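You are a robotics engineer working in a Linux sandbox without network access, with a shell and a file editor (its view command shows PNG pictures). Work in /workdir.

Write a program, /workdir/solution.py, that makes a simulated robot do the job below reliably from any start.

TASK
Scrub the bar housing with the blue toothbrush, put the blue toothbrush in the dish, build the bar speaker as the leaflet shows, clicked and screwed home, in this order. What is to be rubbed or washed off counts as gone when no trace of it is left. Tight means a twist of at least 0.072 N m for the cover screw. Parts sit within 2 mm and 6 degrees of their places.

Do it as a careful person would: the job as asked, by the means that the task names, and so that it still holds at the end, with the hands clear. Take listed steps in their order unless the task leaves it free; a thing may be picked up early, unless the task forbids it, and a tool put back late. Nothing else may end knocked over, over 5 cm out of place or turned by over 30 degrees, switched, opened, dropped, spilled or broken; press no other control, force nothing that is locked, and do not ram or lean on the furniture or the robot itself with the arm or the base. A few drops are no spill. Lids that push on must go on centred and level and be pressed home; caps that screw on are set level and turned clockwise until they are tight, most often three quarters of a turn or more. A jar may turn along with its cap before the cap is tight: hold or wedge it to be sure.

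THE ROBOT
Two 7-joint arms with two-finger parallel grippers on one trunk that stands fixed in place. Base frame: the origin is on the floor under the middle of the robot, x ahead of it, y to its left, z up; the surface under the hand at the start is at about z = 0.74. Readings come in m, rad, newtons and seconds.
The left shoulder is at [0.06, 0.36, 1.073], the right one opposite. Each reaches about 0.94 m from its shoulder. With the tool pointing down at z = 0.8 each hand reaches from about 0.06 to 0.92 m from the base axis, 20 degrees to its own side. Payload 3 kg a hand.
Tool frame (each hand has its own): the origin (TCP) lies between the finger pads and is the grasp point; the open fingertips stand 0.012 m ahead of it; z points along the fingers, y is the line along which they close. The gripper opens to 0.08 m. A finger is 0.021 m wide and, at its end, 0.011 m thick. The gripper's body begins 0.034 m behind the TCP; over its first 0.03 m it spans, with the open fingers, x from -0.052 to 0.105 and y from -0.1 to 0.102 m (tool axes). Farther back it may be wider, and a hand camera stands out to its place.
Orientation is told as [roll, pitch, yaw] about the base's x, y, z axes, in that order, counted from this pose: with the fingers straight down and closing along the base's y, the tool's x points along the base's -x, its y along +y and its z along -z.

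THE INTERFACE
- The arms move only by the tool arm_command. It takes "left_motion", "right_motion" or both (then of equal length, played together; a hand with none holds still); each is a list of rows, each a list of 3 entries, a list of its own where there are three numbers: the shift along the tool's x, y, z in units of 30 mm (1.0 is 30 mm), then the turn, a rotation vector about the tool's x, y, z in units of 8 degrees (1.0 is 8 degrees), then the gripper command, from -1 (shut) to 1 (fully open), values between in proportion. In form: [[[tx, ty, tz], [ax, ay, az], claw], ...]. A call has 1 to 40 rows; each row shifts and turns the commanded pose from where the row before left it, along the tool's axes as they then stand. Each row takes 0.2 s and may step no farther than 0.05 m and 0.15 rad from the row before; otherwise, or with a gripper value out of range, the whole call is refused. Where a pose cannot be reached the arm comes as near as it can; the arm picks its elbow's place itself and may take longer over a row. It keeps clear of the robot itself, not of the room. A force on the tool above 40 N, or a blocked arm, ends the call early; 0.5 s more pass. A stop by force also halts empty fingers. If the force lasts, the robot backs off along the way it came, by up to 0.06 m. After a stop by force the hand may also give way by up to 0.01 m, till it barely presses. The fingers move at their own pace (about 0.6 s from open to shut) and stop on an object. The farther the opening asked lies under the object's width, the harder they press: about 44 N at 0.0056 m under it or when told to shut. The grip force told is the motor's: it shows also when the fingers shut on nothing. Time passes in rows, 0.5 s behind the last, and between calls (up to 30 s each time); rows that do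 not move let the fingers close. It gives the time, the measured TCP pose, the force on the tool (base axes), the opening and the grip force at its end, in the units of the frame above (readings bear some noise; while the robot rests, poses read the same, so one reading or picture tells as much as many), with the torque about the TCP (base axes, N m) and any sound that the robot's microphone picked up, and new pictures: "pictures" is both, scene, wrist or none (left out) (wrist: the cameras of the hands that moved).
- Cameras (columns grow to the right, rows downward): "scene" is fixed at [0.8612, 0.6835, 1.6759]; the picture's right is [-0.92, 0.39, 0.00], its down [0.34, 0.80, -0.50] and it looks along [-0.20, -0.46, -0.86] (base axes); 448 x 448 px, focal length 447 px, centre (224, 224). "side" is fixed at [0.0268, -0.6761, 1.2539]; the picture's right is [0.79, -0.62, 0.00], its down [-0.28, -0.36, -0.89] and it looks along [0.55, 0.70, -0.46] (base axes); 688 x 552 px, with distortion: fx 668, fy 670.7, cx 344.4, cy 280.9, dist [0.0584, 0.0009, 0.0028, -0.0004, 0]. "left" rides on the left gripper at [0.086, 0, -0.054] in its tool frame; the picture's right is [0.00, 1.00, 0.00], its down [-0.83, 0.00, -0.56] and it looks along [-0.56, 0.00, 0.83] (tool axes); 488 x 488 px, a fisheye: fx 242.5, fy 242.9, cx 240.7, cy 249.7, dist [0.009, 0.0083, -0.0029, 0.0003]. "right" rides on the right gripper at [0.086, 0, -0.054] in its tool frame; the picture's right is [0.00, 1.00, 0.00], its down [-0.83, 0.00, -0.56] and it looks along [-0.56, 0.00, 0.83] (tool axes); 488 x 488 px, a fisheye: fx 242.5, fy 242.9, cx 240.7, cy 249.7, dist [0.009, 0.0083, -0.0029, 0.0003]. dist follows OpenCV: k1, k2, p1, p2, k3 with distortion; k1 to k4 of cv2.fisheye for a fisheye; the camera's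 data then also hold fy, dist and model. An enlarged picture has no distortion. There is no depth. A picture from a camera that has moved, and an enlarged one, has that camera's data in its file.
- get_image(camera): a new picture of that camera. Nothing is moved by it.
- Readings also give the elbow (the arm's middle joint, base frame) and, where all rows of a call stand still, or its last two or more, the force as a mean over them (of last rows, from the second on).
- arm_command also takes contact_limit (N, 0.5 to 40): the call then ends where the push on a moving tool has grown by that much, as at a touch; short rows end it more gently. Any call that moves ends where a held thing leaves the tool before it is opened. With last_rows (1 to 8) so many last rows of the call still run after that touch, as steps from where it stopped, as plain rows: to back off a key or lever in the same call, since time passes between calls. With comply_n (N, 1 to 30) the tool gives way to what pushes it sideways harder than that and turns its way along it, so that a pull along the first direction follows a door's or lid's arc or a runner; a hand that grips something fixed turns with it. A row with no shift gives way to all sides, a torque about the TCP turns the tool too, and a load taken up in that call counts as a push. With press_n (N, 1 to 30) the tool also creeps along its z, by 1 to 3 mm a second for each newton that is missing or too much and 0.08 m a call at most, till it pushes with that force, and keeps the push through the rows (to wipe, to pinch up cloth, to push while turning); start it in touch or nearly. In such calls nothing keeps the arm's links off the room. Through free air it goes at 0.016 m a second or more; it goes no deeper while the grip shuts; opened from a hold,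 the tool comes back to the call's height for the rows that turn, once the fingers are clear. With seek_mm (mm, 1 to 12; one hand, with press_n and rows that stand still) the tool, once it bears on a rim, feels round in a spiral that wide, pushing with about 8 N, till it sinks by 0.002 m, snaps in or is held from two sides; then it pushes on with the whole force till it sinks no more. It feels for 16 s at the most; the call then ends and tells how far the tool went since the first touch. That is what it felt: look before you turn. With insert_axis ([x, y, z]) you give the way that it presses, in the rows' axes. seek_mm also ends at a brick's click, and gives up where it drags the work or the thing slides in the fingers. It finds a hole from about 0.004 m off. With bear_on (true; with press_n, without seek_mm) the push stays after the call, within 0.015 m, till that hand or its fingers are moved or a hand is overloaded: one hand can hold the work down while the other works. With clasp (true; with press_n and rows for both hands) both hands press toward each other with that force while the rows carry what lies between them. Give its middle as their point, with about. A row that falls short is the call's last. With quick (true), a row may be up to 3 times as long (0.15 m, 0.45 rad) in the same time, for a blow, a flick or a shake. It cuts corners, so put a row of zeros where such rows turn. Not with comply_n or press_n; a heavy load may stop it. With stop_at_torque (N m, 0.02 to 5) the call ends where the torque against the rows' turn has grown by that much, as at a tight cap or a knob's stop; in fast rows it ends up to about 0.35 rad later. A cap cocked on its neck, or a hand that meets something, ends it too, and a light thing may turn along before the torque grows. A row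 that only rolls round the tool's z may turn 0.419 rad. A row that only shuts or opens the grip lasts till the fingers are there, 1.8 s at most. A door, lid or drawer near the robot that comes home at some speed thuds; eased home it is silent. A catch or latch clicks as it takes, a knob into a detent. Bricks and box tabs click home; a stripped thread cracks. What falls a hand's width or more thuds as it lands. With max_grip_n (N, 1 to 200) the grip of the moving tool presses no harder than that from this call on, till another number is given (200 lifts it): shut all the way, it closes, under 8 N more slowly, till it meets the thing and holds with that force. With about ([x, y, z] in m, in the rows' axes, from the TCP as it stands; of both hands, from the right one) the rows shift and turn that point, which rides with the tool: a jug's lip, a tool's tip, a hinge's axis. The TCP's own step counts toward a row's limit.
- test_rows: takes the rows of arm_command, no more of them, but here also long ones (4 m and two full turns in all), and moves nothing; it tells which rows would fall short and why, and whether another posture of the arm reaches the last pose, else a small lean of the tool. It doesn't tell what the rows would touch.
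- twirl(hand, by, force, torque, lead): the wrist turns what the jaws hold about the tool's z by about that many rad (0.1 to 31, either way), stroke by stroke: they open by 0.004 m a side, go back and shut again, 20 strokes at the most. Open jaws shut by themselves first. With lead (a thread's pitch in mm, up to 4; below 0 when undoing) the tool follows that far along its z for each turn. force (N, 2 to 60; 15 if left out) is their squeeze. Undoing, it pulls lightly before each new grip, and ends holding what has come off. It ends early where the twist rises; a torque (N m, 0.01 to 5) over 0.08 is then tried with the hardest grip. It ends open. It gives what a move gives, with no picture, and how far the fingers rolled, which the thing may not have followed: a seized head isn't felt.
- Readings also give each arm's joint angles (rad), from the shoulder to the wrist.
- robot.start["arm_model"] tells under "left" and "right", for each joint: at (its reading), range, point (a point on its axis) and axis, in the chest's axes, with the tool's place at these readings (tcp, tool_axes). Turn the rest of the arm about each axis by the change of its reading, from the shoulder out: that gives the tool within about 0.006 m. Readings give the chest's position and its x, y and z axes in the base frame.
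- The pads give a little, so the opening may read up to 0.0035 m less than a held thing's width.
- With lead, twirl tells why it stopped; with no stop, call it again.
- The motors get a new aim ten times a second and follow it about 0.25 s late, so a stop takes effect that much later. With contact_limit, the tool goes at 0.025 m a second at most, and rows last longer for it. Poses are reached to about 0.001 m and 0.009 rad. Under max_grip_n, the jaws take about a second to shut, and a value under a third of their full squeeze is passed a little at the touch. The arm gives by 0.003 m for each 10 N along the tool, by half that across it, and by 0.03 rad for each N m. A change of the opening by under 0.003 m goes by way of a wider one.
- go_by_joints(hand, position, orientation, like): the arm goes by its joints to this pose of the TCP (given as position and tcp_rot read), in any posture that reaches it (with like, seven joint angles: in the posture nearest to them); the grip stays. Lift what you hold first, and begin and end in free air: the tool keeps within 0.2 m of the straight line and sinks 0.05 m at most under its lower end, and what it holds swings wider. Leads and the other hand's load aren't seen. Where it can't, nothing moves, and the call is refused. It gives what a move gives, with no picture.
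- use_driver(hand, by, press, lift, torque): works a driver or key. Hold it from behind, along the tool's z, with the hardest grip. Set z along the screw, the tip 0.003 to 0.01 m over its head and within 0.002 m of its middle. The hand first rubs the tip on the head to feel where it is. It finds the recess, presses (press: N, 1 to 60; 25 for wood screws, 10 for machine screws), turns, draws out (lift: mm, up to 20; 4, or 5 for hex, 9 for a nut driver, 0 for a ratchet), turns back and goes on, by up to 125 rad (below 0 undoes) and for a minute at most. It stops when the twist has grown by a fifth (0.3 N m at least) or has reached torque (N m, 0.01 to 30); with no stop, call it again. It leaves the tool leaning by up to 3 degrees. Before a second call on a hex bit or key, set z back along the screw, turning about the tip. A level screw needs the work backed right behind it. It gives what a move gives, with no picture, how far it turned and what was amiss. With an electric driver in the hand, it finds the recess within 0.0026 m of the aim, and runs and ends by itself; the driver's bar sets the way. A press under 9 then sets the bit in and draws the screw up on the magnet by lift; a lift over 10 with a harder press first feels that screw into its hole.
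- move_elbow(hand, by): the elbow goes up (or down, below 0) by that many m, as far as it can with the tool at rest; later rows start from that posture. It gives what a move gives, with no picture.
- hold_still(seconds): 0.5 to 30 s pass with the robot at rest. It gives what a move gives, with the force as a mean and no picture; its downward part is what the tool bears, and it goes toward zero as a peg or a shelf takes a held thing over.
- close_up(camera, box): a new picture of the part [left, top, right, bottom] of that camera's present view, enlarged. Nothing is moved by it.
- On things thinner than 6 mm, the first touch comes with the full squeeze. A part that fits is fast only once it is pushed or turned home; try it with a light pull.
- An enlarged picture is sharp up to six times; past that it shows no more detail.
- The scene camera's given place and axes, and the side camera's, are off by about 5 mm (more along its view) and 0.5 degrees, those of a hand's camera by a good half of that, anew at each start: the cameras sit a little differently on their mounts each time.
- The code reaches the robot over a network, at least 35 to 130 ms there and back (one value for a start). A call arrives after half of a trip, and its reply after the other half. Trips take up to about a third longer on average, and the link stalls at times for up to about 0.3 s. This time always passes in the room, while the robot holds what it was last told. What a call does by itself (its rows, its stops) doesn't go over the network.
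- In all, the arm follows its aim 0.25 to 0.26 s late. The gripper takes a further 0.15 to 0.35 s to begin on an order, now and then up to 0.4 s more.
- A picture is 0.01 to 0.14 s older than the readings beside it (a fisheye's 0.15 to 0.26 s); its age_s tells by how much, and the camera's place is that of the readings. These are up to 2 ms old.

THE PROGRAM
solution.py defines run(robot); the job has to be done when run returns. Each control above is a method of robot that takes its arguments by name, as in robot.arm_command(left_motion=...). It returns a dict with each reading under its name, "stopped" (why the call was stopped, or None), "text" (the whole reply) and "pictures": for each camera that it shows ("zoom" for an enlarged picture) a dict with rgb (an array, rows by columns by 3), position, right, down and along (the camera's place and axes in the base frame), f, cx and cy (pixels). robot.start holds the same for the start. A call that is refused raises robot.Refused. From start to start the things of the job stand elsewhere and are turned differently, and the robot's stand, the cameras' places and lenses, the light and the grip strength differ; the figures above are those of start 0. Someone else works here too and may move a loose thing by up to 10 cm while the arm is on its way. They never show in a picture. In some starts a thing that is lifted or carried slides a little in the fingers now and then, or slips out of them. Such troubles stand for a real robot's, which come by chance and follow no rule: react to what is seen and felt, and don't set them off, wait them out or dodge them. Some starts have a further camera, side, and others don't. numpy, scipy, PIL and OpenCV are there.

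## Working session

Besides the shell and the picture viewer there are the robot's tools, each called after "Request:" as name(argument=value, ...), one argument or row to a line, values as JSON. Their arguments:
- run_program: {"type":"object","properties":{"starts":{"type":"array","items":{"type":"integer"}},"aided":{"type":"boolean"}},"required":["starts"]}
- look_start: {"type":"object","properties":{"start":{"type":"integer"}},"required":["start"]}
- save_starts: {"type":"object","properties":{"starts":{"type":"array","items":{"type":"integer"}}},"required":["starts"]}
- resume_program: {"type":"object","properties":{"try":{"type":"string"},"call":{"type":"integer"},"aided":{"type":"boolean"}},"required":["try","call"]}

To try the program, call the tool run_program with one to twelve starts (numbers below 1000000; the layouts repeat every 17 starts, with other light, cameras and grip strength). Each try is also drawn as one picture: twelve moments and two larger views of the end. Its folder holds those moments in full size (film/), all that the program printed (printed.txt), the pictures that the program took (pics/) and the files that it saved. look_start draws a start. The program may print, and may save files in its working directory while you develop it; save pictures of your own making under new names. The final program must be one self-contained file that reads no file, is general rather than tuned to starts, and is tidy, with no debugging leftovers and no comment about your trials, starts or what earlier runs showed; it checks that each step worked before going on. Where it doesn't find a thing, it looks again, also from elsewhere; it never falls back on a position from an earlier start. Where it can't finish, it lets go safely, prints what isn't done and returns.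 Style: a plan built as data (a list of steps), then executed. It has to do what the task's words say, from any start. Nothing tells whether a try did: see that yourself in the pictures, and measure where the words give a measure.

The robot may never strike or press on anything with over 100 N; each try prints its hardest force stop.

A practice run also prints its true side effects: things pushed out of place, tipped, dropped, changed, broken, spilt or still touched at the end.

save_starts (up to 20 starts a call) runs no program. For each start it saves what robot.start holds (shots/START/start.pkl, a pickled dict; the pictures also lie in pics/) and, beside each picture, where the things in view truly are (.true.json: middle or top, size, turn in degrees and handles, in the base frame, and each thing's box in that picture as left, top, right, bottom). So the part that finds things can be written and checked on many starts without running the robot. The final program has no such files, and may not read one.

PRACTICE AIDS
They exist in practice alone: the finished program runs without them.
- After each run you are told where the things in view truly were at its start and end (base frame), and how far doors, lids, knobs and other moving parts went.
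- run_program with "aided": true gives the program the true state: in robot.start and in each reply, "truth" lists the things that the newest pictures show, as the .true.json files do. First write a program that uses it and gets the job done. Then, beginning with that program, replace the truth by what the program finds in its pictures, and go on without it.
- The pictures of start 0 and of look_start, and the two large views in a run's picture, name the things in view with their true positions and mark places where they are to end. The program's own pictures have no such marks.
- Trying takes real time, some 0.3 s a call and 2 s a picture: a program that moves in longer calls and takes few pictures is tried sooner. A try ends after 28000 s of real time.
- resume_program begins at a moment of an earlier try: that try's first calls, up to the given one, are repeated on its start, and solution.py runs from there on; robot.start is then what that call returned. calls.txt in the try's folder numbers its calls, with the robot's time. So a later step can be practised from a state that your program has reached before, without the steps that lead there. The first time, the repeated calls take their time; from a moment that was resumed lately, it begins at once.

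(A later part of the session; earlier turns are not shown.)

```bash
cd /workdir; cat src/7_bench.py
```

```text
# ---------------------------------------------------------------------------------------------------------------------
# Finding, taking and setting down

LOOSE = [(COVER, 1), (DISH, 1), (BOARD, 1), (BRUSH, 1), (BATTERY, 1), (TUBE, 2), (DRIVER, 2), (CLAMP, 2), (GASKET, 2),
         (PLUG, 1), (FOOT, 2), (SCREW, 4)]
WORK_AREA = np.array([(-140, -620), (480, 600)])  # around the housing
BACKGROUND = np.array([(200, -400), (600, 400)])
TALLEST, LOW = 235, 25  # the heights of the tallest thing that may stand on the mat, and of the usual ones


@dataclass(frozen=True)
class Seat:
    """Where a kind belongs on a base, how hard it is pushed home, and from how high at the most it is let go."""
    kind: Kind
    base: Kind
    place: tuple
    push: float = 3
    clicks: bool = False
    drop: float = 0
    slack: float = 1.2  # how far above its place it may be felt to stop
    play: float = 3.5  # how far to the side it may be seen to sit
    leeway: tuple = ((pose(), 0),)  # changes of the place that will do, with their costs

    def goals(self, base):
        turns = [pose(yaw=yaw) for yaw in np.arange(self.kind.turns) * 360 / self.kind.turns]
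        poses, costs = zip(*[(raised(base.pose @ frame(self.place) @ change @ turn, self.drop), cost)
                             for change, cost in self.leeway for turn in turns])
        return Goals(np.array(poses), np.array(costs, float))


class Bench:
    """What is known of the bench, and the two arms that work at it."""

    def __init__(self, robot):
        self.left, self.right = Arm(robot, "left"), Arm(robot, "right")
        self.bodies = []  # all that is known to be there
        self.mounted = []  # the housing, and what moves with it
        self.leads = []  # doubtful sightings
        self.litter = Relief([], BENCH)  # whatever else is seen on the mat
        self.shunned = []  # tool poses of the grasps that the present step has tried
        self.unfit = []  # what the present try has found and cannot take
        self.veer = 0  # the yaw that is added to all looks, so that each try of a step sees things from elsewhere
        self.ground = TABLE + TALLEST  # until the tall things are known, they may be anywhere
        self.area = None

    def one(self, kind):
        for body in [*self.mounted, *self.bodies]:
            if body.kind is kind:
                return body
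        raise Setback(f"the {kind.name} is missing")

    def without(self, *bodies):
        return [body for body in self.bodies if body not in bodies]

    def arms_for(self, point):
        """Both arms, first the one on the point's side of the housing."""
        middle = self.mounted[0].middle[1] if self.mounted else 0
        return [self.left, self.right][::1 if point[1] > middle - 1 else -1]

    def park(self, arm):
        goal = frame(arm.shoulder * (1, 1.7, 1) + (450, 0, -20)) @ DOWN
        if norm(arm.tool[:3, 3] - goal[:3, 3]) > 20:
            self.move(arm, goal)

    def travel(self, arm, goal):
        """Bring the tool to the goal, with the other arm out of the way."""
        self.park(self.right if arm is self.left else self.left)
        self.move(arm, goal)

    def move(self, arm, goal):
        """Go straight up, over all that is in the way, and straight down to the goal."""
        relief = Relief(self.without(arm.load), BENCH, self.ground)
        if arm.sagging:
            clear = raised(arm.aim, max(45 - arm.room(relief, arm.aim, 40), 0))
            if np.isfinite(arm.strain(clear)):
                arm.follow([clear])
                arm.straighten()
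        way = arm.way_to(goal)
        lack = np.maximum(16 - arm.room(relief, way, 20), 0)
        way[:, 2, 3] = arched(way[:, 2, 3] + lack)
        arm.follow(map(arm.within_reach, [way[0]] * 3 * int(lack[0] > 1) + list(way[1:])), rest=1)
        if lack[-1] > 1 and arm.feel_down(goal, 5, 6):
            arm.rise(15)
            raise Setback(f"the {arm.name} hand met something on its way down")
        if arm.sagging and arm.room(relief, goal, 40) > 40:
            arm.straighten()

    def look(self, arm, point, size, distance=None, yaw=0, lean=0):
        others = self.without(arm.load)
        screens = [body for body in others if body.gap(point) > 1]
        distance = max(distance or max(170, 0.9 * size), 270 if arm.load else 0)
        relief = Relief(others, BENCH, self.ground)
        self.travel(arm, vantage(arm, point, distance, yaw + self.veer, lean, relief, screens))
        view = arm.picture(point, size)
        view.hand += [replace(arm.load)] if arm.load else []
        return view

    def examine(self, arm, body, turn=0):
        """Pictures from above and from the side: of the body, or of both its ends if it is long."""
        size, yaw = np.clip(2 * body.shape.radius + 50, 90, 150), arm.yaw + turn
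        ends = [150, -150] if body.shape.radius > 150 else [0]
        return [self.look(arm, carried(body.pose, (0, end, body.shape.middle[2] + 5)), size, 140, yaw, lean)
                for end, leans in zip(ends, [(35, 0), (0, 35)]) for lean in leans]

    def find_housing(self):
        """Look for the housing from where the hands are, then from other places."""
        area = np.array([(250, -450), (900, 450)])
        views = [arm.picture(arm.tool[:3, 3] * (1, 0.5, 0) + UP * TABLE, 560) for arm in (self.left, self.right)]
        for point in [None, *(np.array([x, y, TABLE]) for x in (450, 620) for y in (120, -120))]:
            if point is not None:
                views.append(self.look(self.arms_for(point)[0], point, 500, 400))
            for fit in search(FULL_NEST, views, [(TABLE, area)], [])[:1]:
                if fit.good:
                    self.mounted = [Body(HOUSING, fit.body.pose @ pose(yaw=180 * (fit.body.pose[0, 0] < 0)))]
                    self.bodies = [Body(NEST, fit.body.pose), *self.mounted]
                    return
        raise Setback("the housing is not to be seen")

    def survey(self, shift=(0, 0), yaw=0):
        """Pictures of the whole work area from above."""
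        places = [(x, y) for k, y in enumerate(range(440, -441, -220)) for x in (0, 270)[::(-1) ** k]]
        points = [np.r_[self.mounted[0].middle[:2] + place + shift, TABLE] for place in places]
        return [self.look(self.arms_for(point)[0], point, 340, 370, yaw) for point in points]

    def note(self, kind, count, views, area=None):
        """Search the views for that many of the kind; what is sure goes among the bodies, the rest among the leads."""
        plate = TABLE + NEST_PLATE, np.quantile(self.one(NEST).corners[:, :2], (0, 1), axis=0)
        floors = [(TABLE, self.area if area is None else area)] + [plate] * int(kind.shape.radius < 20)
        fits = search(kind, views, floors, self.bodies, count)
        sure = [fit.body for fit in fits[:count] if fit.good]
        self.bodies += sure
        self.leads += [fit.body for fit in fits if fit.body not in sure and fit.quality > 0.4 * kind.least]
        return sure

    def note_litter(self, views, low, high):
        """Note what the views show on the mat between these corners, apart from the known bodies."""
        grid = Grid(BENCH.low + np.multiply(BENCH.index(low), BENCH.cell), high, BENCH.cell)
        maps, seen = mosaic(views, ["mat"], grid, TABLE + 8, self.bodies)
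        bare = Relief(self.bodies, grid).under(grid.places(), 4) == TABLE
        strange = cv2.morphologyEx((seen & bare & (maps["mat"] < 0.1)).astype(np.uint8), cv2.MORPH_OPEN, grid.disc(2))
        self.litter.heights[BENCH.index(grid.places()[seen | ~bare])] = TABLE + 16.0 * strange[seen | ~bare]
        self.litter.widened.clear()

    def calibrate(self, arm):
        """Measure the housing from several sides, and with it where the camera sits on the hand."""
        housing = self.mounted[0]
        views = [self.look(arm, carried(housing.pose, (0, arm.side * y, 20)), 150, 180, yaw, lean)
                 for y, yaw, lean in [(140, -90, 30), (140, 60, 30), (0, 0, 25), (-140, -45, 0)]]
        fit, arm.eye.mount = max((fit_mount(replace(housing, pose=housing.pose @ pose(yaw=flip)), views,
                                            [self.one(NEST)]) for flip in (0, 180)), key=lambda entry: entry[0].edges)
        if fit.edges < 0.5 or norm(change_between(MOUNT, arm.eye.mount)[3:]) > 1.3:
            arm.eye.mount = MOUNT
            raise Setback(f"the {arm.name} camera's pictures of the housing do not agree")
        housing.pose, housing.views = fit.body.pose, housing.views + tuple(views)

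    def look_around(self):
        self.ground = TABLE + TALLEST
        self.find_housing()
        views = self.survey()
        self.area = mat_area(views, self.mounted[0].middle[:2] + WORK_AREA)
        for kind, area in [(TOOL_BLOCK, self.area), (LEAFLET, self.mounted[0].middle[:2] + BACKGROUND)]:
            if not self.note(kind, 1, views, area):
                views += self.survey((40, 60), -120)
                if not self.note(kind, 1, views, area):
                    raise Setback(f"the {kind.name} is not to be seen")
        self.note_drivers(views)
        self.ground, self.leads = TABLE + LOW, []
        views.append(self.look(self.right, self.one(TOOL_BLOCK).pose[:3, 3] + (52, 0, 0), 260, 280, 180))
        self.calibrate(self.right)
        self.calibrate(self.left)
        self.area = mat_area(views, self.area + [[-15], [15]])
        self.refit(self.one(TOOL_BLOCK), views, (2, 2, 0, 0, 0, 1))
        self.note_drivers(views)
        self.refit(self.one(LEAFLET), views, (3, 4, 0, 0, 0, 1))
        for kind, count in LOOSE:
            self.note(kind, count, views)
        self.note_litter(views, *self.area)

    def note_drivers(self, views):
        """Tell by their colours in which of the block's two holes each driver stands."""
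        stand = self.one(TOOL_BLOCK)
        orders = [[Body(kind, stand.pose @ pose(yaw=flip) @ pose(0, y, 6)) for kind, y in
                   [(ELECTRIC_DRIVER, 42), (HAND_DRIVER, -42)]] for flip in (0, 180)]
        drivers = max(orders, key=lambda order: sum(view.colour_match(body, body.pose[None], [])[0][0]
                                                    for body in order for view in views))
        stand.pose = drivers[0].pose @ pose(0, -42, -6)
        self.bodies = [body for body in self.bodies if body.kind not in (ELECTRIC_DRIVER, HAND_DRIVER)] + drivers

    def refit(self, body, views, spread=(1.2, 1.2, 0, 0, 0, 0.3)):
        """Measure a known body anew; all that is mounted moves as one."""
        fit = measure([Guess(body, spread)], views, self.without(body))
        if fit.good:
            change = fit.body.pose @ inv(body.pose)
            for moved in self.mounted if body in self.mounted else [body]:
                moved.pose = change @ moved.pose
        return fit.good

    def floors(self, point, reach, *without):
        """The heights of the wide surfaces within that reach of the point, the widest first."""
        wide = [body for body in self.without(*without) if body.shape.radius > 100 and body.kind is not LEAFLET]
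        heights = Relief(wide, around(point, reach, 1)).heights
        levels, counts = np.unique(heights // 4, return_counts=True)
        return [float(np.median(heights[heights // 4 == levels[k]])) for k in np.argsort(-counts)
                if counts[k] > 0.04 * heights.size]

    def inspect(self, lead, reach):
        """Look down on the lead's place; returns the thing, if it is within that reach, as one of the bodies."""
        self.bodies, kind = self.without(lead), lead.kind
        size = 2 * (kind.shape.radius + reach) + 30
        view = self.look(self.arms_for(lead.middle)[0], lead.middle, size)
        area = np.clip(lead.middle[:2] + [[-reach], [reach]], *self.area)
        fits = search(kind, [view], [(floor, area) for floor in self.floors(lead.middle, reach)], self.bodies)
        found = [fit.body for fit in fits[:1] if fit.good]
        self.bodies += found
        self.note_litter([view], lead.middle - size / 2, lead.middle + size / 2)
        return found[0] if found else None

    def find(self, kind, first=None):
        """A loose thing of this kind, seen from close by. Looks where it was, then around there, then everywhere."""
        for everywhere in (False, True):
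            if everywhere:
                self.note(kind, 1, self.survey((45, -self.veer / 2), -150))
            known = [body for body in self.without(*self.mounted, *self.unfit) if body.kind is kind]
            for lead in sorted(known, key=lambda body: body is not first):
                body = self.inspect(lead, 15)
                if not body and (lead := self.inspect(lead, 115)):
                    body = self.inspect(lead, 15)
                if body:
                    return body
            for lead in [lead for lead in self.leads if lead.kind is kind]:
                self.leads.remove(lead)
                if body := self.inspect(lead, 15):
                    return body
        raise Setback(f"the {kind.name} is not to be seen")

    def choose_grasp(self, body, goals, shunned):
        """The arm that is to take the body to one of the goals, and its grasp; or None."""
        site = Site(self.bodies, body.middle, self.litter)
        goal_site = Site(self.without(body), goals.poses[0, :3, 3], self.litter)
        for arm in self.arms_for(body.middle):
            if grasp := best_grasp(arm, body, site, goals, goal_site, shunned):
                return arm, grasp

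    def look_again(self, arm, body):
        """Measure the body anew, with a further picture from where the hand is."""
        view, others = arm.picture(body.middle, min(2 * body.shape.radius + 30, 160)), self.without(body)
        floor = self.floors(body.middle, 4, body)[0]
        guesses = [Guess(body, (1, 1, 1, 1, 1, 0 if spins(body.kind, body.pose) else 2), None, 0.88, TABLE),
                   *ways_to_lie(body, floor, 1, 2), *other_rests(body, floor)]
        fit = measure(guesses, [*body.views, view], others, tries=6)
        if not refine(Guess(fit.body, np.zeros(6)), [view], others).good:
            body.views = ()
            raise Setback(f"the {body.kind.name} is no longer where it was seen")
        body.pose, body.views = fit.body.pose, (*body.views, view)

    def take(self, body, goals):
        """Take hold of the body in a way that suits the goals; returns the arm that holds it, or None if none can."""
        shunned = list(self.shunned)
        for _ in range(3):
            if not (choice := self.choose_grasp(body, goals, shunned)):
                return None
            (arm, grasp), seen = choice, body.pose
            self.shunned.append(body.pose @ grasp.before)
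            arm.open(grasp.opening)
            self.travel(arm, raised(body.pose @ grasp.before, 40))
            self.look_again(arm, body)
            if norm(change_between(seen, body.pose) / (2, 2, 2, 4, 4, 4)) < 1:
                break
        tool, body.views = body.pose @ grasp.before, ()
        arm.follow([raised(tool, 30)])
        touched = arm.feel_down(tool, 5, 4)
        if touched and (arm.tool - tool)[2, 3] > 2:
            arm.rise(30)
            raise Setback(f"a finger met something beside the {body.kind.name}")
        if not touched and norm(arm.tool[:3, 3] - tool[:3, 3]) > 1.0:
            arm.follow([tool])
        off = change_between(np.eye(4), inv(arm.tool) @ tool) * (1, 0, 1, 0, 1, 0)
        arm.shut(grasp.grip.force)
        if not -3.5 < arm.opening - grasp.grip.width < 2:
            arm.open(grasp.opening)
            arm.rise(30)
            raise Setback(f"the fingers missed the {body.kind.name}")
        arm.load, arm.hold = body, nudged(np.eye(4), off) @ inv(grasp.after)
        arm.width, arm.origin = grasp.grip.width, arm.tool @ arm.hold
        return arm

    def check_hold(self, arm, view):
        """Measure how the load sits in the fingers: as before, squared up by the pads, or after sliding in them."""
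        pads, skew = view.tool @ pose(z=8), np.degrees(np.arcsin(arm.hold[1, 2] * np.sign(arm.hold[2, 2])))
        guesses = []
        for share in np.linspace(0, 1, int(abs(skew) / 3) + 1):
            body = replace(arm.load, pose=pads @ pose(roll=share * skew) @ pose(z=-8) @ arm.hold)
            guesses += [Guess(body, (0.5, 0.3 + abs(skew) / 20, 0.15, 1, 1.2, 1), pads),
                        Guess(body, (3, 0.4, 3, 2, 6, 2), pads, odds=0.7)]
        fit = measure(guesses, [view], [], len(guesses))
        if fit.edges < 0.4:
            slid = [Guess(replace(arm.load, pose=pads @ pose(pitch=pitch) @ pose(z=-8) @ arm.hold),
                          (4, 0.5, 4, 3, 5, 3), pads) for pitch in range(-30, 31, 15)]
            fit = max(fit, measure(slid, [view], []), key=lambda fit: fit.edges)
        if fit.edges > 0.35:
            arm.hold = inv(view.tool) @ fit.body.pose
            arm.load.pose = arm.tool @ arm.hold
        return fit.edges > 0.35

    def lack(self, arm, tool, side, below):
        """By how much the tool pose must be raised for the fingers and the load to have that much room."""
        relief = Relief(self.without(arm.load), around(carried(tool, arm.hold[:3, 3]), arm.load.shape.radius + 90, 0.5))
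        return below - relief.headroom(arm.tips(tool), side)

    def best_goal(self, arm, goals):
        site = Site(self.without(arm.load), goals.poses[0, :3, 3], self.litter)
        for ease in (0, 3):
            grip, width = inv(arm.hold) @ pose(z=-ease), arm.width - ease
            cost, goal = goals.best(arm, grip, arm.posture(arm.tool)[2], width, site)
            if np.isfinite(cost):
                return goal
        raise Setback(f"the {arm.load.kind.name} cannot be set down as it is held")

    def let_go(self, arm):
        arm.ease()
        arm.open(max(arm.opening + 3.3, arm.width + 2))
        arm.rise(52)

    def put_back(self, arm):
        """Set the load down where it was taken."""
        tool = arm.origin @ inv(arm.hold)
        self.travel(arm, raised(tool, 20))
        arm.feel_down(raised(tool, -2), 3)
        self.let_go(arm)

    def clutter(self, *without):
        """A relief of all but these bodies, in which the litter and the table beyond the mat stand out as well."""
        relief, places = Relief(self.without(*without), BENCH), BENCH.places()[..., :2]
        relief.heights = np.maximum(relief.heights, self.litter.heights)
        relief.heights[((places < self.area[0]) | (places > self.area[1])).any(-1)] += 10
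        return relief

    def free_spot(self, arm):
        """A place on the mat that is within easy reach of the arm and has much room around it."""
        places, heights = BENCH.places(TABLE), self.clutter().heights
        room = np.min([BENCH.cell * cv2.distanceTransform((heights < TABLE + high).astype(np.uint8), cv2.DIST_L2, 3)
                       - more for high, more in [(1, 0), (25, 50), (60, 130)]], axis=0)
        worth = np.minimum(room, 70) - 0.1 * np.abs(norm((places - arm.shoulder)[..., :2], axis=-1) - 450)
        return places[np.unravel_index(worth.argmax(), worth.shape)]

    def set_aside(self, body):
        """Move the body to a free spot: upright if the hand can turn it so far, else with its top toward the robot.
        Returns whether a hand could take it."""
        arm = self.arms_for(body.middle)[0]
        spot = self.free_spot(arm)
        self.note_litter([self.look(arm, spot, 260)], spot - 130, spot + 130)
        spot = self.free_spot(arm)
        poses = np.array([frame(spot) @ pose(yaw=yaw) @ resting(body.kind, rest)
                          for rest in body.kind.rests for yaw in range(0, 360, 15)])
        goals = Goals(poses, angle_between(poses[:, :3, 2], UP - (0.4, 0, 0)) / 12)
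        if not (arm := self.take(body, goals)):
            return False
        goal = self.best_goal(arm, goals)
        self.travel(arm, raised(goal, 15) @ inv(arm.hold))
        self.check_hold(arm, arm.picture(body.middle, 2 * min(body.shape.radius, 50) + 50))
        arm.feel_down(raised(goal, -3) @ inv(arm.hold))
        self.let_go(arm)
        return True
```

```bash
cd /workdir; cat src/5_arms.py src/6_plans.py
```

```text
# ---------------------------------------------------------------------------------------------------------------------
# The arms

DOWN = pose(pitch=180)
UPPER_ARM, FOREARM, REACH = 327, 392.5, 712
FLANGE, WRIST = 207, 88  # from the TCP back along the tool, and from there across to the wrist


class Setback(Exception):
    """Something went otherwise than planned; the step may be tried again."""


def box_skin(low, high, spacing):
    axes = [np.linspace(a, b, int(np.ceil((b - a) / spacing)) + 1) for a, b in zip(low, high)]
    points = np.stack(np.meshgrid(*axes), -1).reshape(-1, 3)
    return points[((points == low) | (points == high)).any(1)]


FINGER_SKIN = np.vstack([box_skin((-9, 0, -4), (9, 11.5, 12), 2.3), box_skin((-10.5, 0, -34), (10.5, 25, -4), 3.5)])
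PALM_BOX, CAMERA_BOX = ((-22, -103, -112), (22, 103, -34)), ((75, -18, -84), (111, 18, -47))
HAND_SKIN = np.vstack([box_skin(*PALM_BOX, 12), box_skin(*CAMERA_BOX, 12),
                       box_skin((-51, -16, -80), (-27, 16, -42), 12), box_skin((22, -10, -100), (80, 10, -65), 20),
                       box_skin((10, -75, -160), (75, -10, -115), 22),
                       *(circle(44, z) for z in range(-210, -100, 25))])
HAND_CORNERS = np.vstack([box_skin(*box, 300) for box in (PALM_BOX, CAMERA_BOX)])
BOWL = np.vstack([circle(1, 0), circle(0.87, -0.5), circle(0.5, -0.87)[::2], [(0, 0, -1)]])
# Balls along the forearm, which bulges inward: their share of the way from wrist to elbow, offset and radius.
FOREARM_BALLS = np.array([*((share / 10, 0, 58) for share in range(7)), (0, 65, 60), (0.17, 85, 38), (0.34, 75, 38)])


def fingers(opening):
    finger = FINGER_SKIN + (0, opening / 2, 0)
    return np.vstack([finger, finger * (1, -1, 1)])


class Arm:
    """One arm with its camera. `load` is the body that it holds, and `hold` that body's pose in the tool's frame."""

    def __init__(self, robot, name):
        start = robot.start
        chest = frame(1000 * np.array(start["chest position"]), np.transpose(start["chest axes"]))
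        self.robot, self.name, self.reading = robot, name, start
        self.shoulder = carried(chest, 1000 * np.array(start["arm_model"][name]["point"][0]))
        self.side = np.sign(self.shoulder[1])
        self.lens = {key: start["pictures"][name][key] for key in ("f", "cx", "cy")}
        self.eye = Eye(MOUNT, mat_tint(start["pictures"][name]["rgb"]))
        self.claw, self.load, self.hold = 1.0, None, None
        self.width = None  # of the load, between the pads
        self.origin = None  # the load's pose where it was taken
        self.clicked = False  # whether the load was heard to snap in, and not to pop out again
        self.aim = self.tool  # the pose that the arm is told to hold; it follows in steps of 1 mm and half a degree

    def read(self, what):
        return np.array(self.reading[f"{self.name}_{what}"])

    @property
    def tool(self):
        return frame(1000 * self.read("position"), Rotation.from_euler("xyz", self.read("tcp_rot")).as_matrix()) @ DOWN

    @property
    def opening(self):
        return 1000 * float(self.read("opening"))

    @property
    def yaw(self):
        return np.degrees(np.arctan2(-self.tool[0, 1], self.tool[1, 1]))

    def posture(self, tools):
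        """For each tool pose, with the elbow up: the wrist, the elbow, and the last joint's turn from its middle."""
        along = tools[..., :3, 2]
        flange, elbow = tools[..., :3, 3] - FLANGE * along, self.shoulder
        for _ in range(3):
            outward = unit(np.cross(along, np.cross(flange - elbow, along)))
            wrist = flange - WRIST * outward
            span, ahead = norm(wrist - self.shoulder, axis=-1, keepdims=True), unit(wrist - self.shoulder)
            foot = np.clip((span ** 2 + UPPER_ARM ** 2 - FOREARM ** 2) / (2 * span), -UPPER_ARM, UPPER_ARM)
            upward = unit(UP - ahead * ahead[..., 2:])
            elbow = self.shoulder + foot * ahead + np.sqrt(UPPER_ARM ** 2 - foot ** 2) * upward
        twist = np.degrees(np.arctan2(*(-(outward * tools[..., :3, axis]).sum(-1) for axis in (1, 0))))
        return wrist, elbow, (twist + 45 * self.side + 180) % 360 - 180

    def strain(self, tools):
        """What each tool pose costs in reach and in the last joint's turn; infinite where the arm cannot take it."""
        wrist, _, twist = self.posture(tools)
        spare = REACH - norm(wrist - self.shoulder, axis=-1)
        cost = np.maximum(25 - spare, 0) / 8 + np.maximum(np.abs(twist) - 130, 0) / 10
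        return np.where((spare > 0) & (np.abs(twist) < 154), cost, np.inf)

    def within_reach(self, tool):
        """The tool pose, leaned toward the shoulder about its tip or its load's by as little as the arm needs."""
        tip = frame((tool @ self.hold if self.load else tool)[:3, 3])
        leans = np.outer(np.arange(12), np.r_[0, 0, 0, unit(np.cross(UP, self.shoulder - tip[:3, 3]))])
        tools = nudged(tip, leans) @ inv(tip) @ tool
        return tools[np.isfinite(self.strain(tools)).argmax()]

    def bulk(self, tools):
        """Points on the hand's body, the camera, the wrist and the forearm, for each tool pose."""
        wrist, elbow, _ = self.posture(tools)
        inward = self.side * unit(np.cross(elbow - wrist, tools[..., :3, 2]))
        centres = wrist[..., None, :] + FOREARM_BALLS[:, :2] @ np.stack([elbow - wrist, inward], axis=-2)
        forearm = (centres[..., None, :] + BOWL * FOREARM_BALLS[:, 2:, None]).reshape(tools.shape[:-2] + (-1, 3))
        return np.concatenate([carried(tools, HAND_SKIN), forearm], axis=-2)

    def tips(self, tools):
        """Points on the fingers and on what they hold, for each tool pose."""
        held = [carried(self.hold, np.vstack([self.load.shape.skin[0], self.load.shape.corners]))] if self.load else []
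        return carried(tools, np.vstack([fingers(self.opening), *held]))

    def room(self, relief, tools, margin):
        """How far the arm and its load could go down from each tool pose, with that margin to the sides."""
        return np.minimum(relief.headroom(self.tips(tools), margin), relief.headroom(self.bulk(tools), margin))

    def way_to(self, goal):
        """Closely spaced poses from here to the goal; the hand turns the way round that its last joint allows."""
        ends = np.array([self.aim, goal])
        swings = np.array([Rotation.align_vectors([end[:3, 2]], [-UP])[0].as_rotvec(degrees=True) for end in ends])
        level = Rotation.from_rotvec(-swings, degrees=True).as_matrix() @ ends[:, :3, :3]
        yaws, twists = np.degrees(np.arctan2(-level[:, 0, 1], level[:, 1, 1])), self.posture(ends)[2]
        yaws[1] -= 360 * np.round((np.diff(yaws) - np.diff(twists))[0] / 360)
        stops = np.c_[ends[:, :3, 3], swings, yaws]
        count = int(np.abs(np.diff(stops, axis=0) / (33, 33, 33, 6, 6, 6, 8)).max()) + 2
        return np.array([nudged(pose(yaw=stop[6]) @ DOWN, stop[:6]) for stop in np.linspace(*stops, count)])

    def call(self, control, **arguments):
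        try:
            self.reading = getattr(self.robot, control)(**arguments)
        except self.robot.Refused as refusal:
            raise Setback(f"the robot refused: {refusal}") from refusal
        for sound in re.findall("snap|pop", " ".join(re.findall("^heard: .*", self.reading["text"], re.MULTILINE))):
            self.clicked = sound == "snap"
        if self.load:
            kind, self.load.pose = self.load.kind, self.tool @ self.hold
            if self.opening < self.width / 3 or "left the" in (self.reading["stopped"] or ""):
                self.open(self.width + 2)
                raise Setback(f"the {kind.name} slipped out of the fingers")

    def command(self, rows, **options):
        """Play rows of shifts and turns in the tool's axes; returns whether a touch ended them."""
        rows = [[list(np.divide(row[:3], 30)), list(np.divide(row[3:], 8)), self.claw] for row in rows]
        for first in range(0, len(rows), 40):
            self.call("arm_command", **{f"{self.name}_motion": rows[first:first + 40]}, **options)
            stopped = self.reading["stopped"] or ""
            if "as much as was asked" in stopped or (stopped and "seek_mm" in options):
                return True
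            if stopped or "out of reach" in self.reading["text"]:
                raise Setback(f"the {self.name} arm did not get through: {stopped or 'out of reach'}")
        return False

    def follow(self, poses, step=45, rest=0, **options):
        """Go through the poses in straight lines, then wait for `rest` rows; returns whether a touch came first."""
        rows, poses = [], [self.aim, *poses]
        for here, there in zip(poses, poses[1:]):
            change = change_between(here, there)
            count = int(max(norm(change[:3]) / step, norm(change[3:]) / 8.3)) + 1
            rows += [(change.reshape(2, 3) @ axes).ravel() / count
                     for axes in nudged(here, np.outer(np.arange(count) / count, change))[:, :3, :3]]
        try:
            touched = self.command(rows + [np.zeros(6)] * rest, **options)
        finally:
            self.aim = self.tool
        miss = change_between(poses[-1], self.tool)
        if not touched and "press_n" not in options and norm(miss[3:]) < 0.8:
            trust = 0.5 if norm(poses[-1][:3, 3] - poses[0][:3, 3]) < 30 and norm(miss[:3]) < 2.5 else 0.85
            self.aim = frame(trust * miss[:3]) @ poses[-1]
        return touched

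    @property
    def sagging(self):
        """Whether the upper arm has rolled so far that the elbow leaves its place on top."""
        return abs(self.read("joint angles")[2]) > 0.45

    def straighten(self):
        """Bring the elbow back on top; the tool needs some free air around it."""
        like = self.read("joint angles")
        like[:3] = (like[0] + like[2] + np.pi) % (2 * np.pi) - np.pi, like[1] * np.cos(like[2]), 0
        with suppress(self.robot.Refused):
            self.reading = self.robot.go_by_joints(hand=self.name, position=list(self.read("position")),
                                                   orientation=list(self.read("tcp_rot")), like=list(like))
        self.aim = self.tool

    def rise(self, height):
        self.follow([self.within_reach(raised(self.aim, height))])

    def feel_down(self, goal, step=2, limit=3):
        """Go slowly to the goal; returns whether a touch came first."""
        return self.follow([goal], step, contact_limit=limit)

    def line_up(self, goal, point):
        """Go over the goal at the present height; returns the goal, shifted so that this point of the tool's frame
        gets to its place although the hand is turned a little otherwise than it is told."""
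        self.follow([raised(goal, self.aim[2, 3] - goal[2, 3])], rest=1)
        return frame((goal - self.tool)[:3, :3] @ point) @ goal

    def press(self, force, poses=(), step=7, rest=8, **options):
        """Push straight down with the force, while going through the poses."""
        self.follow(poses, step, rest, press_n=force, insert_axis=list(-self.tool[2, :3]), **options)

    def ease(self):
        """Take back a push that lasts."""
        self.call("hold_still", seconds=0.5)
        force = self.read("force")
        if norm(force) > 2.5:
            self.follow([frame(force * (0.15, 0.15, 0.35)) @ self.aim])
            self.aim = self.tool

    def open(self, width):
        self.claw, self.load = min(width / 40 - 1, 1), None
        self.command([np.zeros(6)])

    def shut(self, force):
        self.claw = -1
        self.command([np.zeros(6)], max_grip_n=force)
        self.call("hold_still", seconds=0.5)

    def picture(self, point, size):
        """An enlarged picture, about `size` across, around the point."""
        self.call("hold_still", seconds=1.0)
        local = carried(inv(self.tool @ self.eye.mount), point)
        pixel = self.lens["f"] * np.arctan2(norm(local[:2]), local[2]) * unit(local[:2])
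        half = int(np.clip(self.lens["f"] * np.arctan(size / 2 / norm(local)), 40, 150))
        u, v = np.clip(pixel + (self.lens["cx"], self.lens["cy"]), half + 1, 486 - half).astype(int).tolist()
        box = [u - half, v - half, u + half, v + half]
        picture = self.robot.close_up(camera=self.name, box=box)["pictures"]["zoom"]
        axes = np.transpose([picture[axis] for axis in ("right", "down", "along")]) @ MOUNT[:3, :3].T
        return View(picture, self.eye, frame(self.tool[:3, 3], Rotation.from_matrix(axes).as_matrix()), self.opening)
# ---------------------------------------------------------------------------------------------------------------------
# Choosing where to look from and how to take hold

BENCH = Grid((150, -850), (1250, 850), 2)
FINGER_ROOM = dict(sides=[(0.5, 7), (1.5, 3), (3, 0)], least=0, enough=2.5)
BULK_ROOM = dict(sides=[(7, 6), (12, 2), (20, 0)], least=3, enough=10)
GAPS = [(5, 0), (2.5, 1.5)]  # between an open finger and the thing, and what so little costs


def tightness(relief, points, sides, least, enough):
    """The cost of the room beside and below each set of points; infinite where there is less than the least below."""
    rooms = np.array([relief.headroom(points, side) for side, _ in sides])
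    costs = 4 * (np.maximum(enough - rooms, 0) / (enough - least)) ** 2 + [[cost] for _, cost in sides]
    return np.where(rooms > least, costs, np.inf).min(0)


def slant(tools):
    return angle_between(tools[..., :3, 2], -UP)


class Site:
    """A place for the hand to work at. `litter` tells the heights of whatever else may lie there."""

    def __init__(self, bodies, point, litter):
        self.bench, self.close, self.litter = Relief(bodies, BENCH), Relief(bodies, around(point, 120, 0.5)), litter

    def admits(self, tools, opening):
        """A quick test of tool poses, by the corners of the hand and of the fingertips."""
        tips = [(x, y * (opening / 2 + out), 12) for x in (-9, 9) for y in SIGNS for out in (0, 11.5)]
        return (self.bench.headroom(carried(tools, HAND_CORNERS), 7) > BULK_ROOM["least"]) & \
            (self.close.headroom(carried(tools, tips), 0.5) > FINGER_ROOM["least"])

    def cost(self, arm, tools, opening):
        tips, bulk = carried(tools, fingers(opening)), arm.bulk(tools)
        cluttered = (self.litter.headroom(tips) < 0) | (self.litter.headroom(bulk, 6) < 0)
        return tightness(self.close, tips, **FINGER_ROOM) + tightness(self.bench, bulk, **BULK_ROOM) + 6 * cluttered


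@dataclass
class Goals:
    """Poses of which any will do for a thing, with what each costs."""
    poses: np.ndarray
    costs: np.ndarray

    def ease(self, arm, grips, twists):
        """The tool poses for each grip and goal, and their costs in open space."""
        tools = self.poses @ grips[..., None, :, :]
        turning = np.abs(arm.posture(tools)[2] - twists[..., None]) / 200
        return tools, self.costs + arm.strain(tools) + slant(tools) / 12 + turning

    def best(self, arm, grip, twist, opening, site):
        """The cost and the pose of the goal that is easiest with this grip."""
        tools, costs = self.ease(arm, grip, np.array(twist))
        within = np.isfinite(costs) & site.admits(tools, opening)
        costs[~within] = np.inf
        if within.any():
            costs[within] += site.cost(arm, tools[within], opening)
        return costs.min(), self.poses[costs.argmin()]


@dataclass
class Grasp:
    """The tool's pose in the thing's frame before and after the fingers shut, and the opening for coming down."""
    grip: Grip = None
    before: np.ndarray = None
    after: np.ndarray = None
    opening: float = 0
    cost: float = 45


@cache
def grip_poses(grip, sideways, roll, skew):
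    """The tool's poses for the grip, rolled and skewed so far about the pads' touch: before and after the fingers
    shut, and their costs. With `sideways` they include those that come from the thing's side."""
    tilts = grip.tilts + (60, -60, 75, -75, 90, -90) * sideways
    choices = np.array([(*top, *rest) for top, *rest in product(grip.tops, grip.yaws, tilts, grip.bites,
                                                                (0, 3.5, -3.5, 6.5, -6.5))])
    tops, (yaws, tilts, bites, offsets) = choices[:, :3], choices[:, 3:].T
    touches, turns, pads = np.tile(np.eye(4), (3, len(choices), 1, 1))
    turns[:, :3, :3] = Rotation.from_euler("ZY", np.c_[yaws, tilts + 180], degrees=True).as_matrix()
    touches[:, :3, 3], pads[:, :3, 3] = tops - np.outer(bites / 2, UP), np.c_[offsets, 0 * bites, bites / 2 - 12]
    costs = 4 * (1 - bites / grip.bites[0]) + (offsets / 4) ** 2 + norm(tops - grip.tops[0], axis=1) / 20
    return *(inv(grip.lying) @ touches @ pose(yaw=yaw) @ turns @ pose(roll=roll) @ pads for yaw in (skew, 0)), costs


def best_grasp(arm, body, site, goals, goal_site, shunned=()):
    """The cheapest grasp with which the arm can take the body and bring it to one of the goals, or None."""
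    best, bar = Grasp(), Grasp.cost  # the bar counts on part of the tightness at the goal that the best grasp has
    ways = [(7 * rank + 0.7 * abs(roll) + 0.3 * abs(skew), grip, roll, skew)
            for rank, grip in enumerate(body.kind.grips) for roll in (0, 5, -5, 10, -10, 15, -15)
            for skew in (grip.skews if body.pose[2] @ grip.lying[2] > 0.9 else [0])]
    for least, grip, roll, skew in sorted(ways, key=lambda way: way[0]):
        if least >= bar:
            break
        befores, afters, costs = grip_poses(grip, len(body.kind.rests) > 1, roll, skew)
        span = (grip.width + 26 * np.sin(np.radians(abs(skew)))) / np.cos(np.radians(skew))
        tools = body.pose @ befores
        twists = arm.posture(tools)[2]
        costs = least + costs + arm.strain(tools) + slant(tools) / 12 + np.abs(twists) / 200
        costs += 5 * np.any([norm(tools[:, :3, :3] - tool[:3, :3], axis=(1, 2)) < 0.4 for tool in shunned], axis=0)
        near = (costs < bar) & np.any([site.admits(tools, span + 2 * gap) for gap, _ in GAPS], axis=0)
        bounds = np.full(len(costs), np.inf)  # the costs in open space
        bounds[near] = costs[near] + goals.ease(arm, afters[near], twists[near])[1].min(-1)
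        for picks in np.array_split(np.argsort(bounds), len(bounds) // 30 + 1):
            picks = picks[bounds[picks] < bar]
            if not len(picks):
                break
            rooms = np.array([site.cost(arm, tools[picks], span + 2 * gap) + cost for gap, cost in GAPS])
            for pick, room, which in zip(picks, rooms.min(0), rooms.argmin(0)):
                if bounds[pick] + room < bar:
                    cost = costs[pick] + room + goals.best(arm, afters[pick], twists[pick], grip.width, goal_site)[0]
                    if cost < best.cost:
                        best = Grasp(grip, befores[pick], afters[pick], span + 2 * GAPS[which][0], cost)
                        bar = 0.4 * cost + 0.6 * (bounds[pick] + room)
    return best if best.grip else None


def vantage(arm, point, distance, yaw, lean, relief, bodies):
    """A tool pose from which the camera sees the point, about from that distance and yaw, and leaning so far."""
    sights = (8,) if arm.load else (24, 8)  # between the fingers' direction and the line of sight
    choices = np.array(list(product(range(0, 360, 15), (0, 15, 30), (0, 40, 90, 160), sights)))
    tools = np.array([frame(point) @ pose(pitch=-lean - more, yaw=yaw + turn) @ pose(z=distance + back, pitch=sight)
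                      @ DOWN @ frame(-MOUNT[:3, 3]) for turn, more, back, sight in choices])
    costs = np.abs((choices[:, 0] + 180) % 360 - 180) / 70 + choices[:, 1:] @ (0.15, 0.02, -0.02)
    costs += 2 * arm.strain(tools)
    best, least = None, np.inf
    for k in np.argsort(costs):
        if costs[k] >= least:
            break
        if arm.room(relief, tools[k], 20) > 15:
            marks = circle(6, 4) + point
            hidden = np.any([body.hides(marks, carried(tools[k], MOUNT[:3, 3])) for body in bodies] or [[0]], axis=0)
            if costs[k] + 12 * hidden.mean() < least:
                best, least = tools[k], costs[k] + 12 * hidden.mean()
    if best is None:
        raise Setback(f"the {arm.name} hand finds no place to look from")
    return best


def arched(heights):
    """The lowest arch that stays above these heights."""
    steps = np.arange(len(heights))
    return np.max([np.interp(steps, ends, heights[list(ends)], -np.inf, -np.inf) for ends in combinations(steps, 2)], 0)
```

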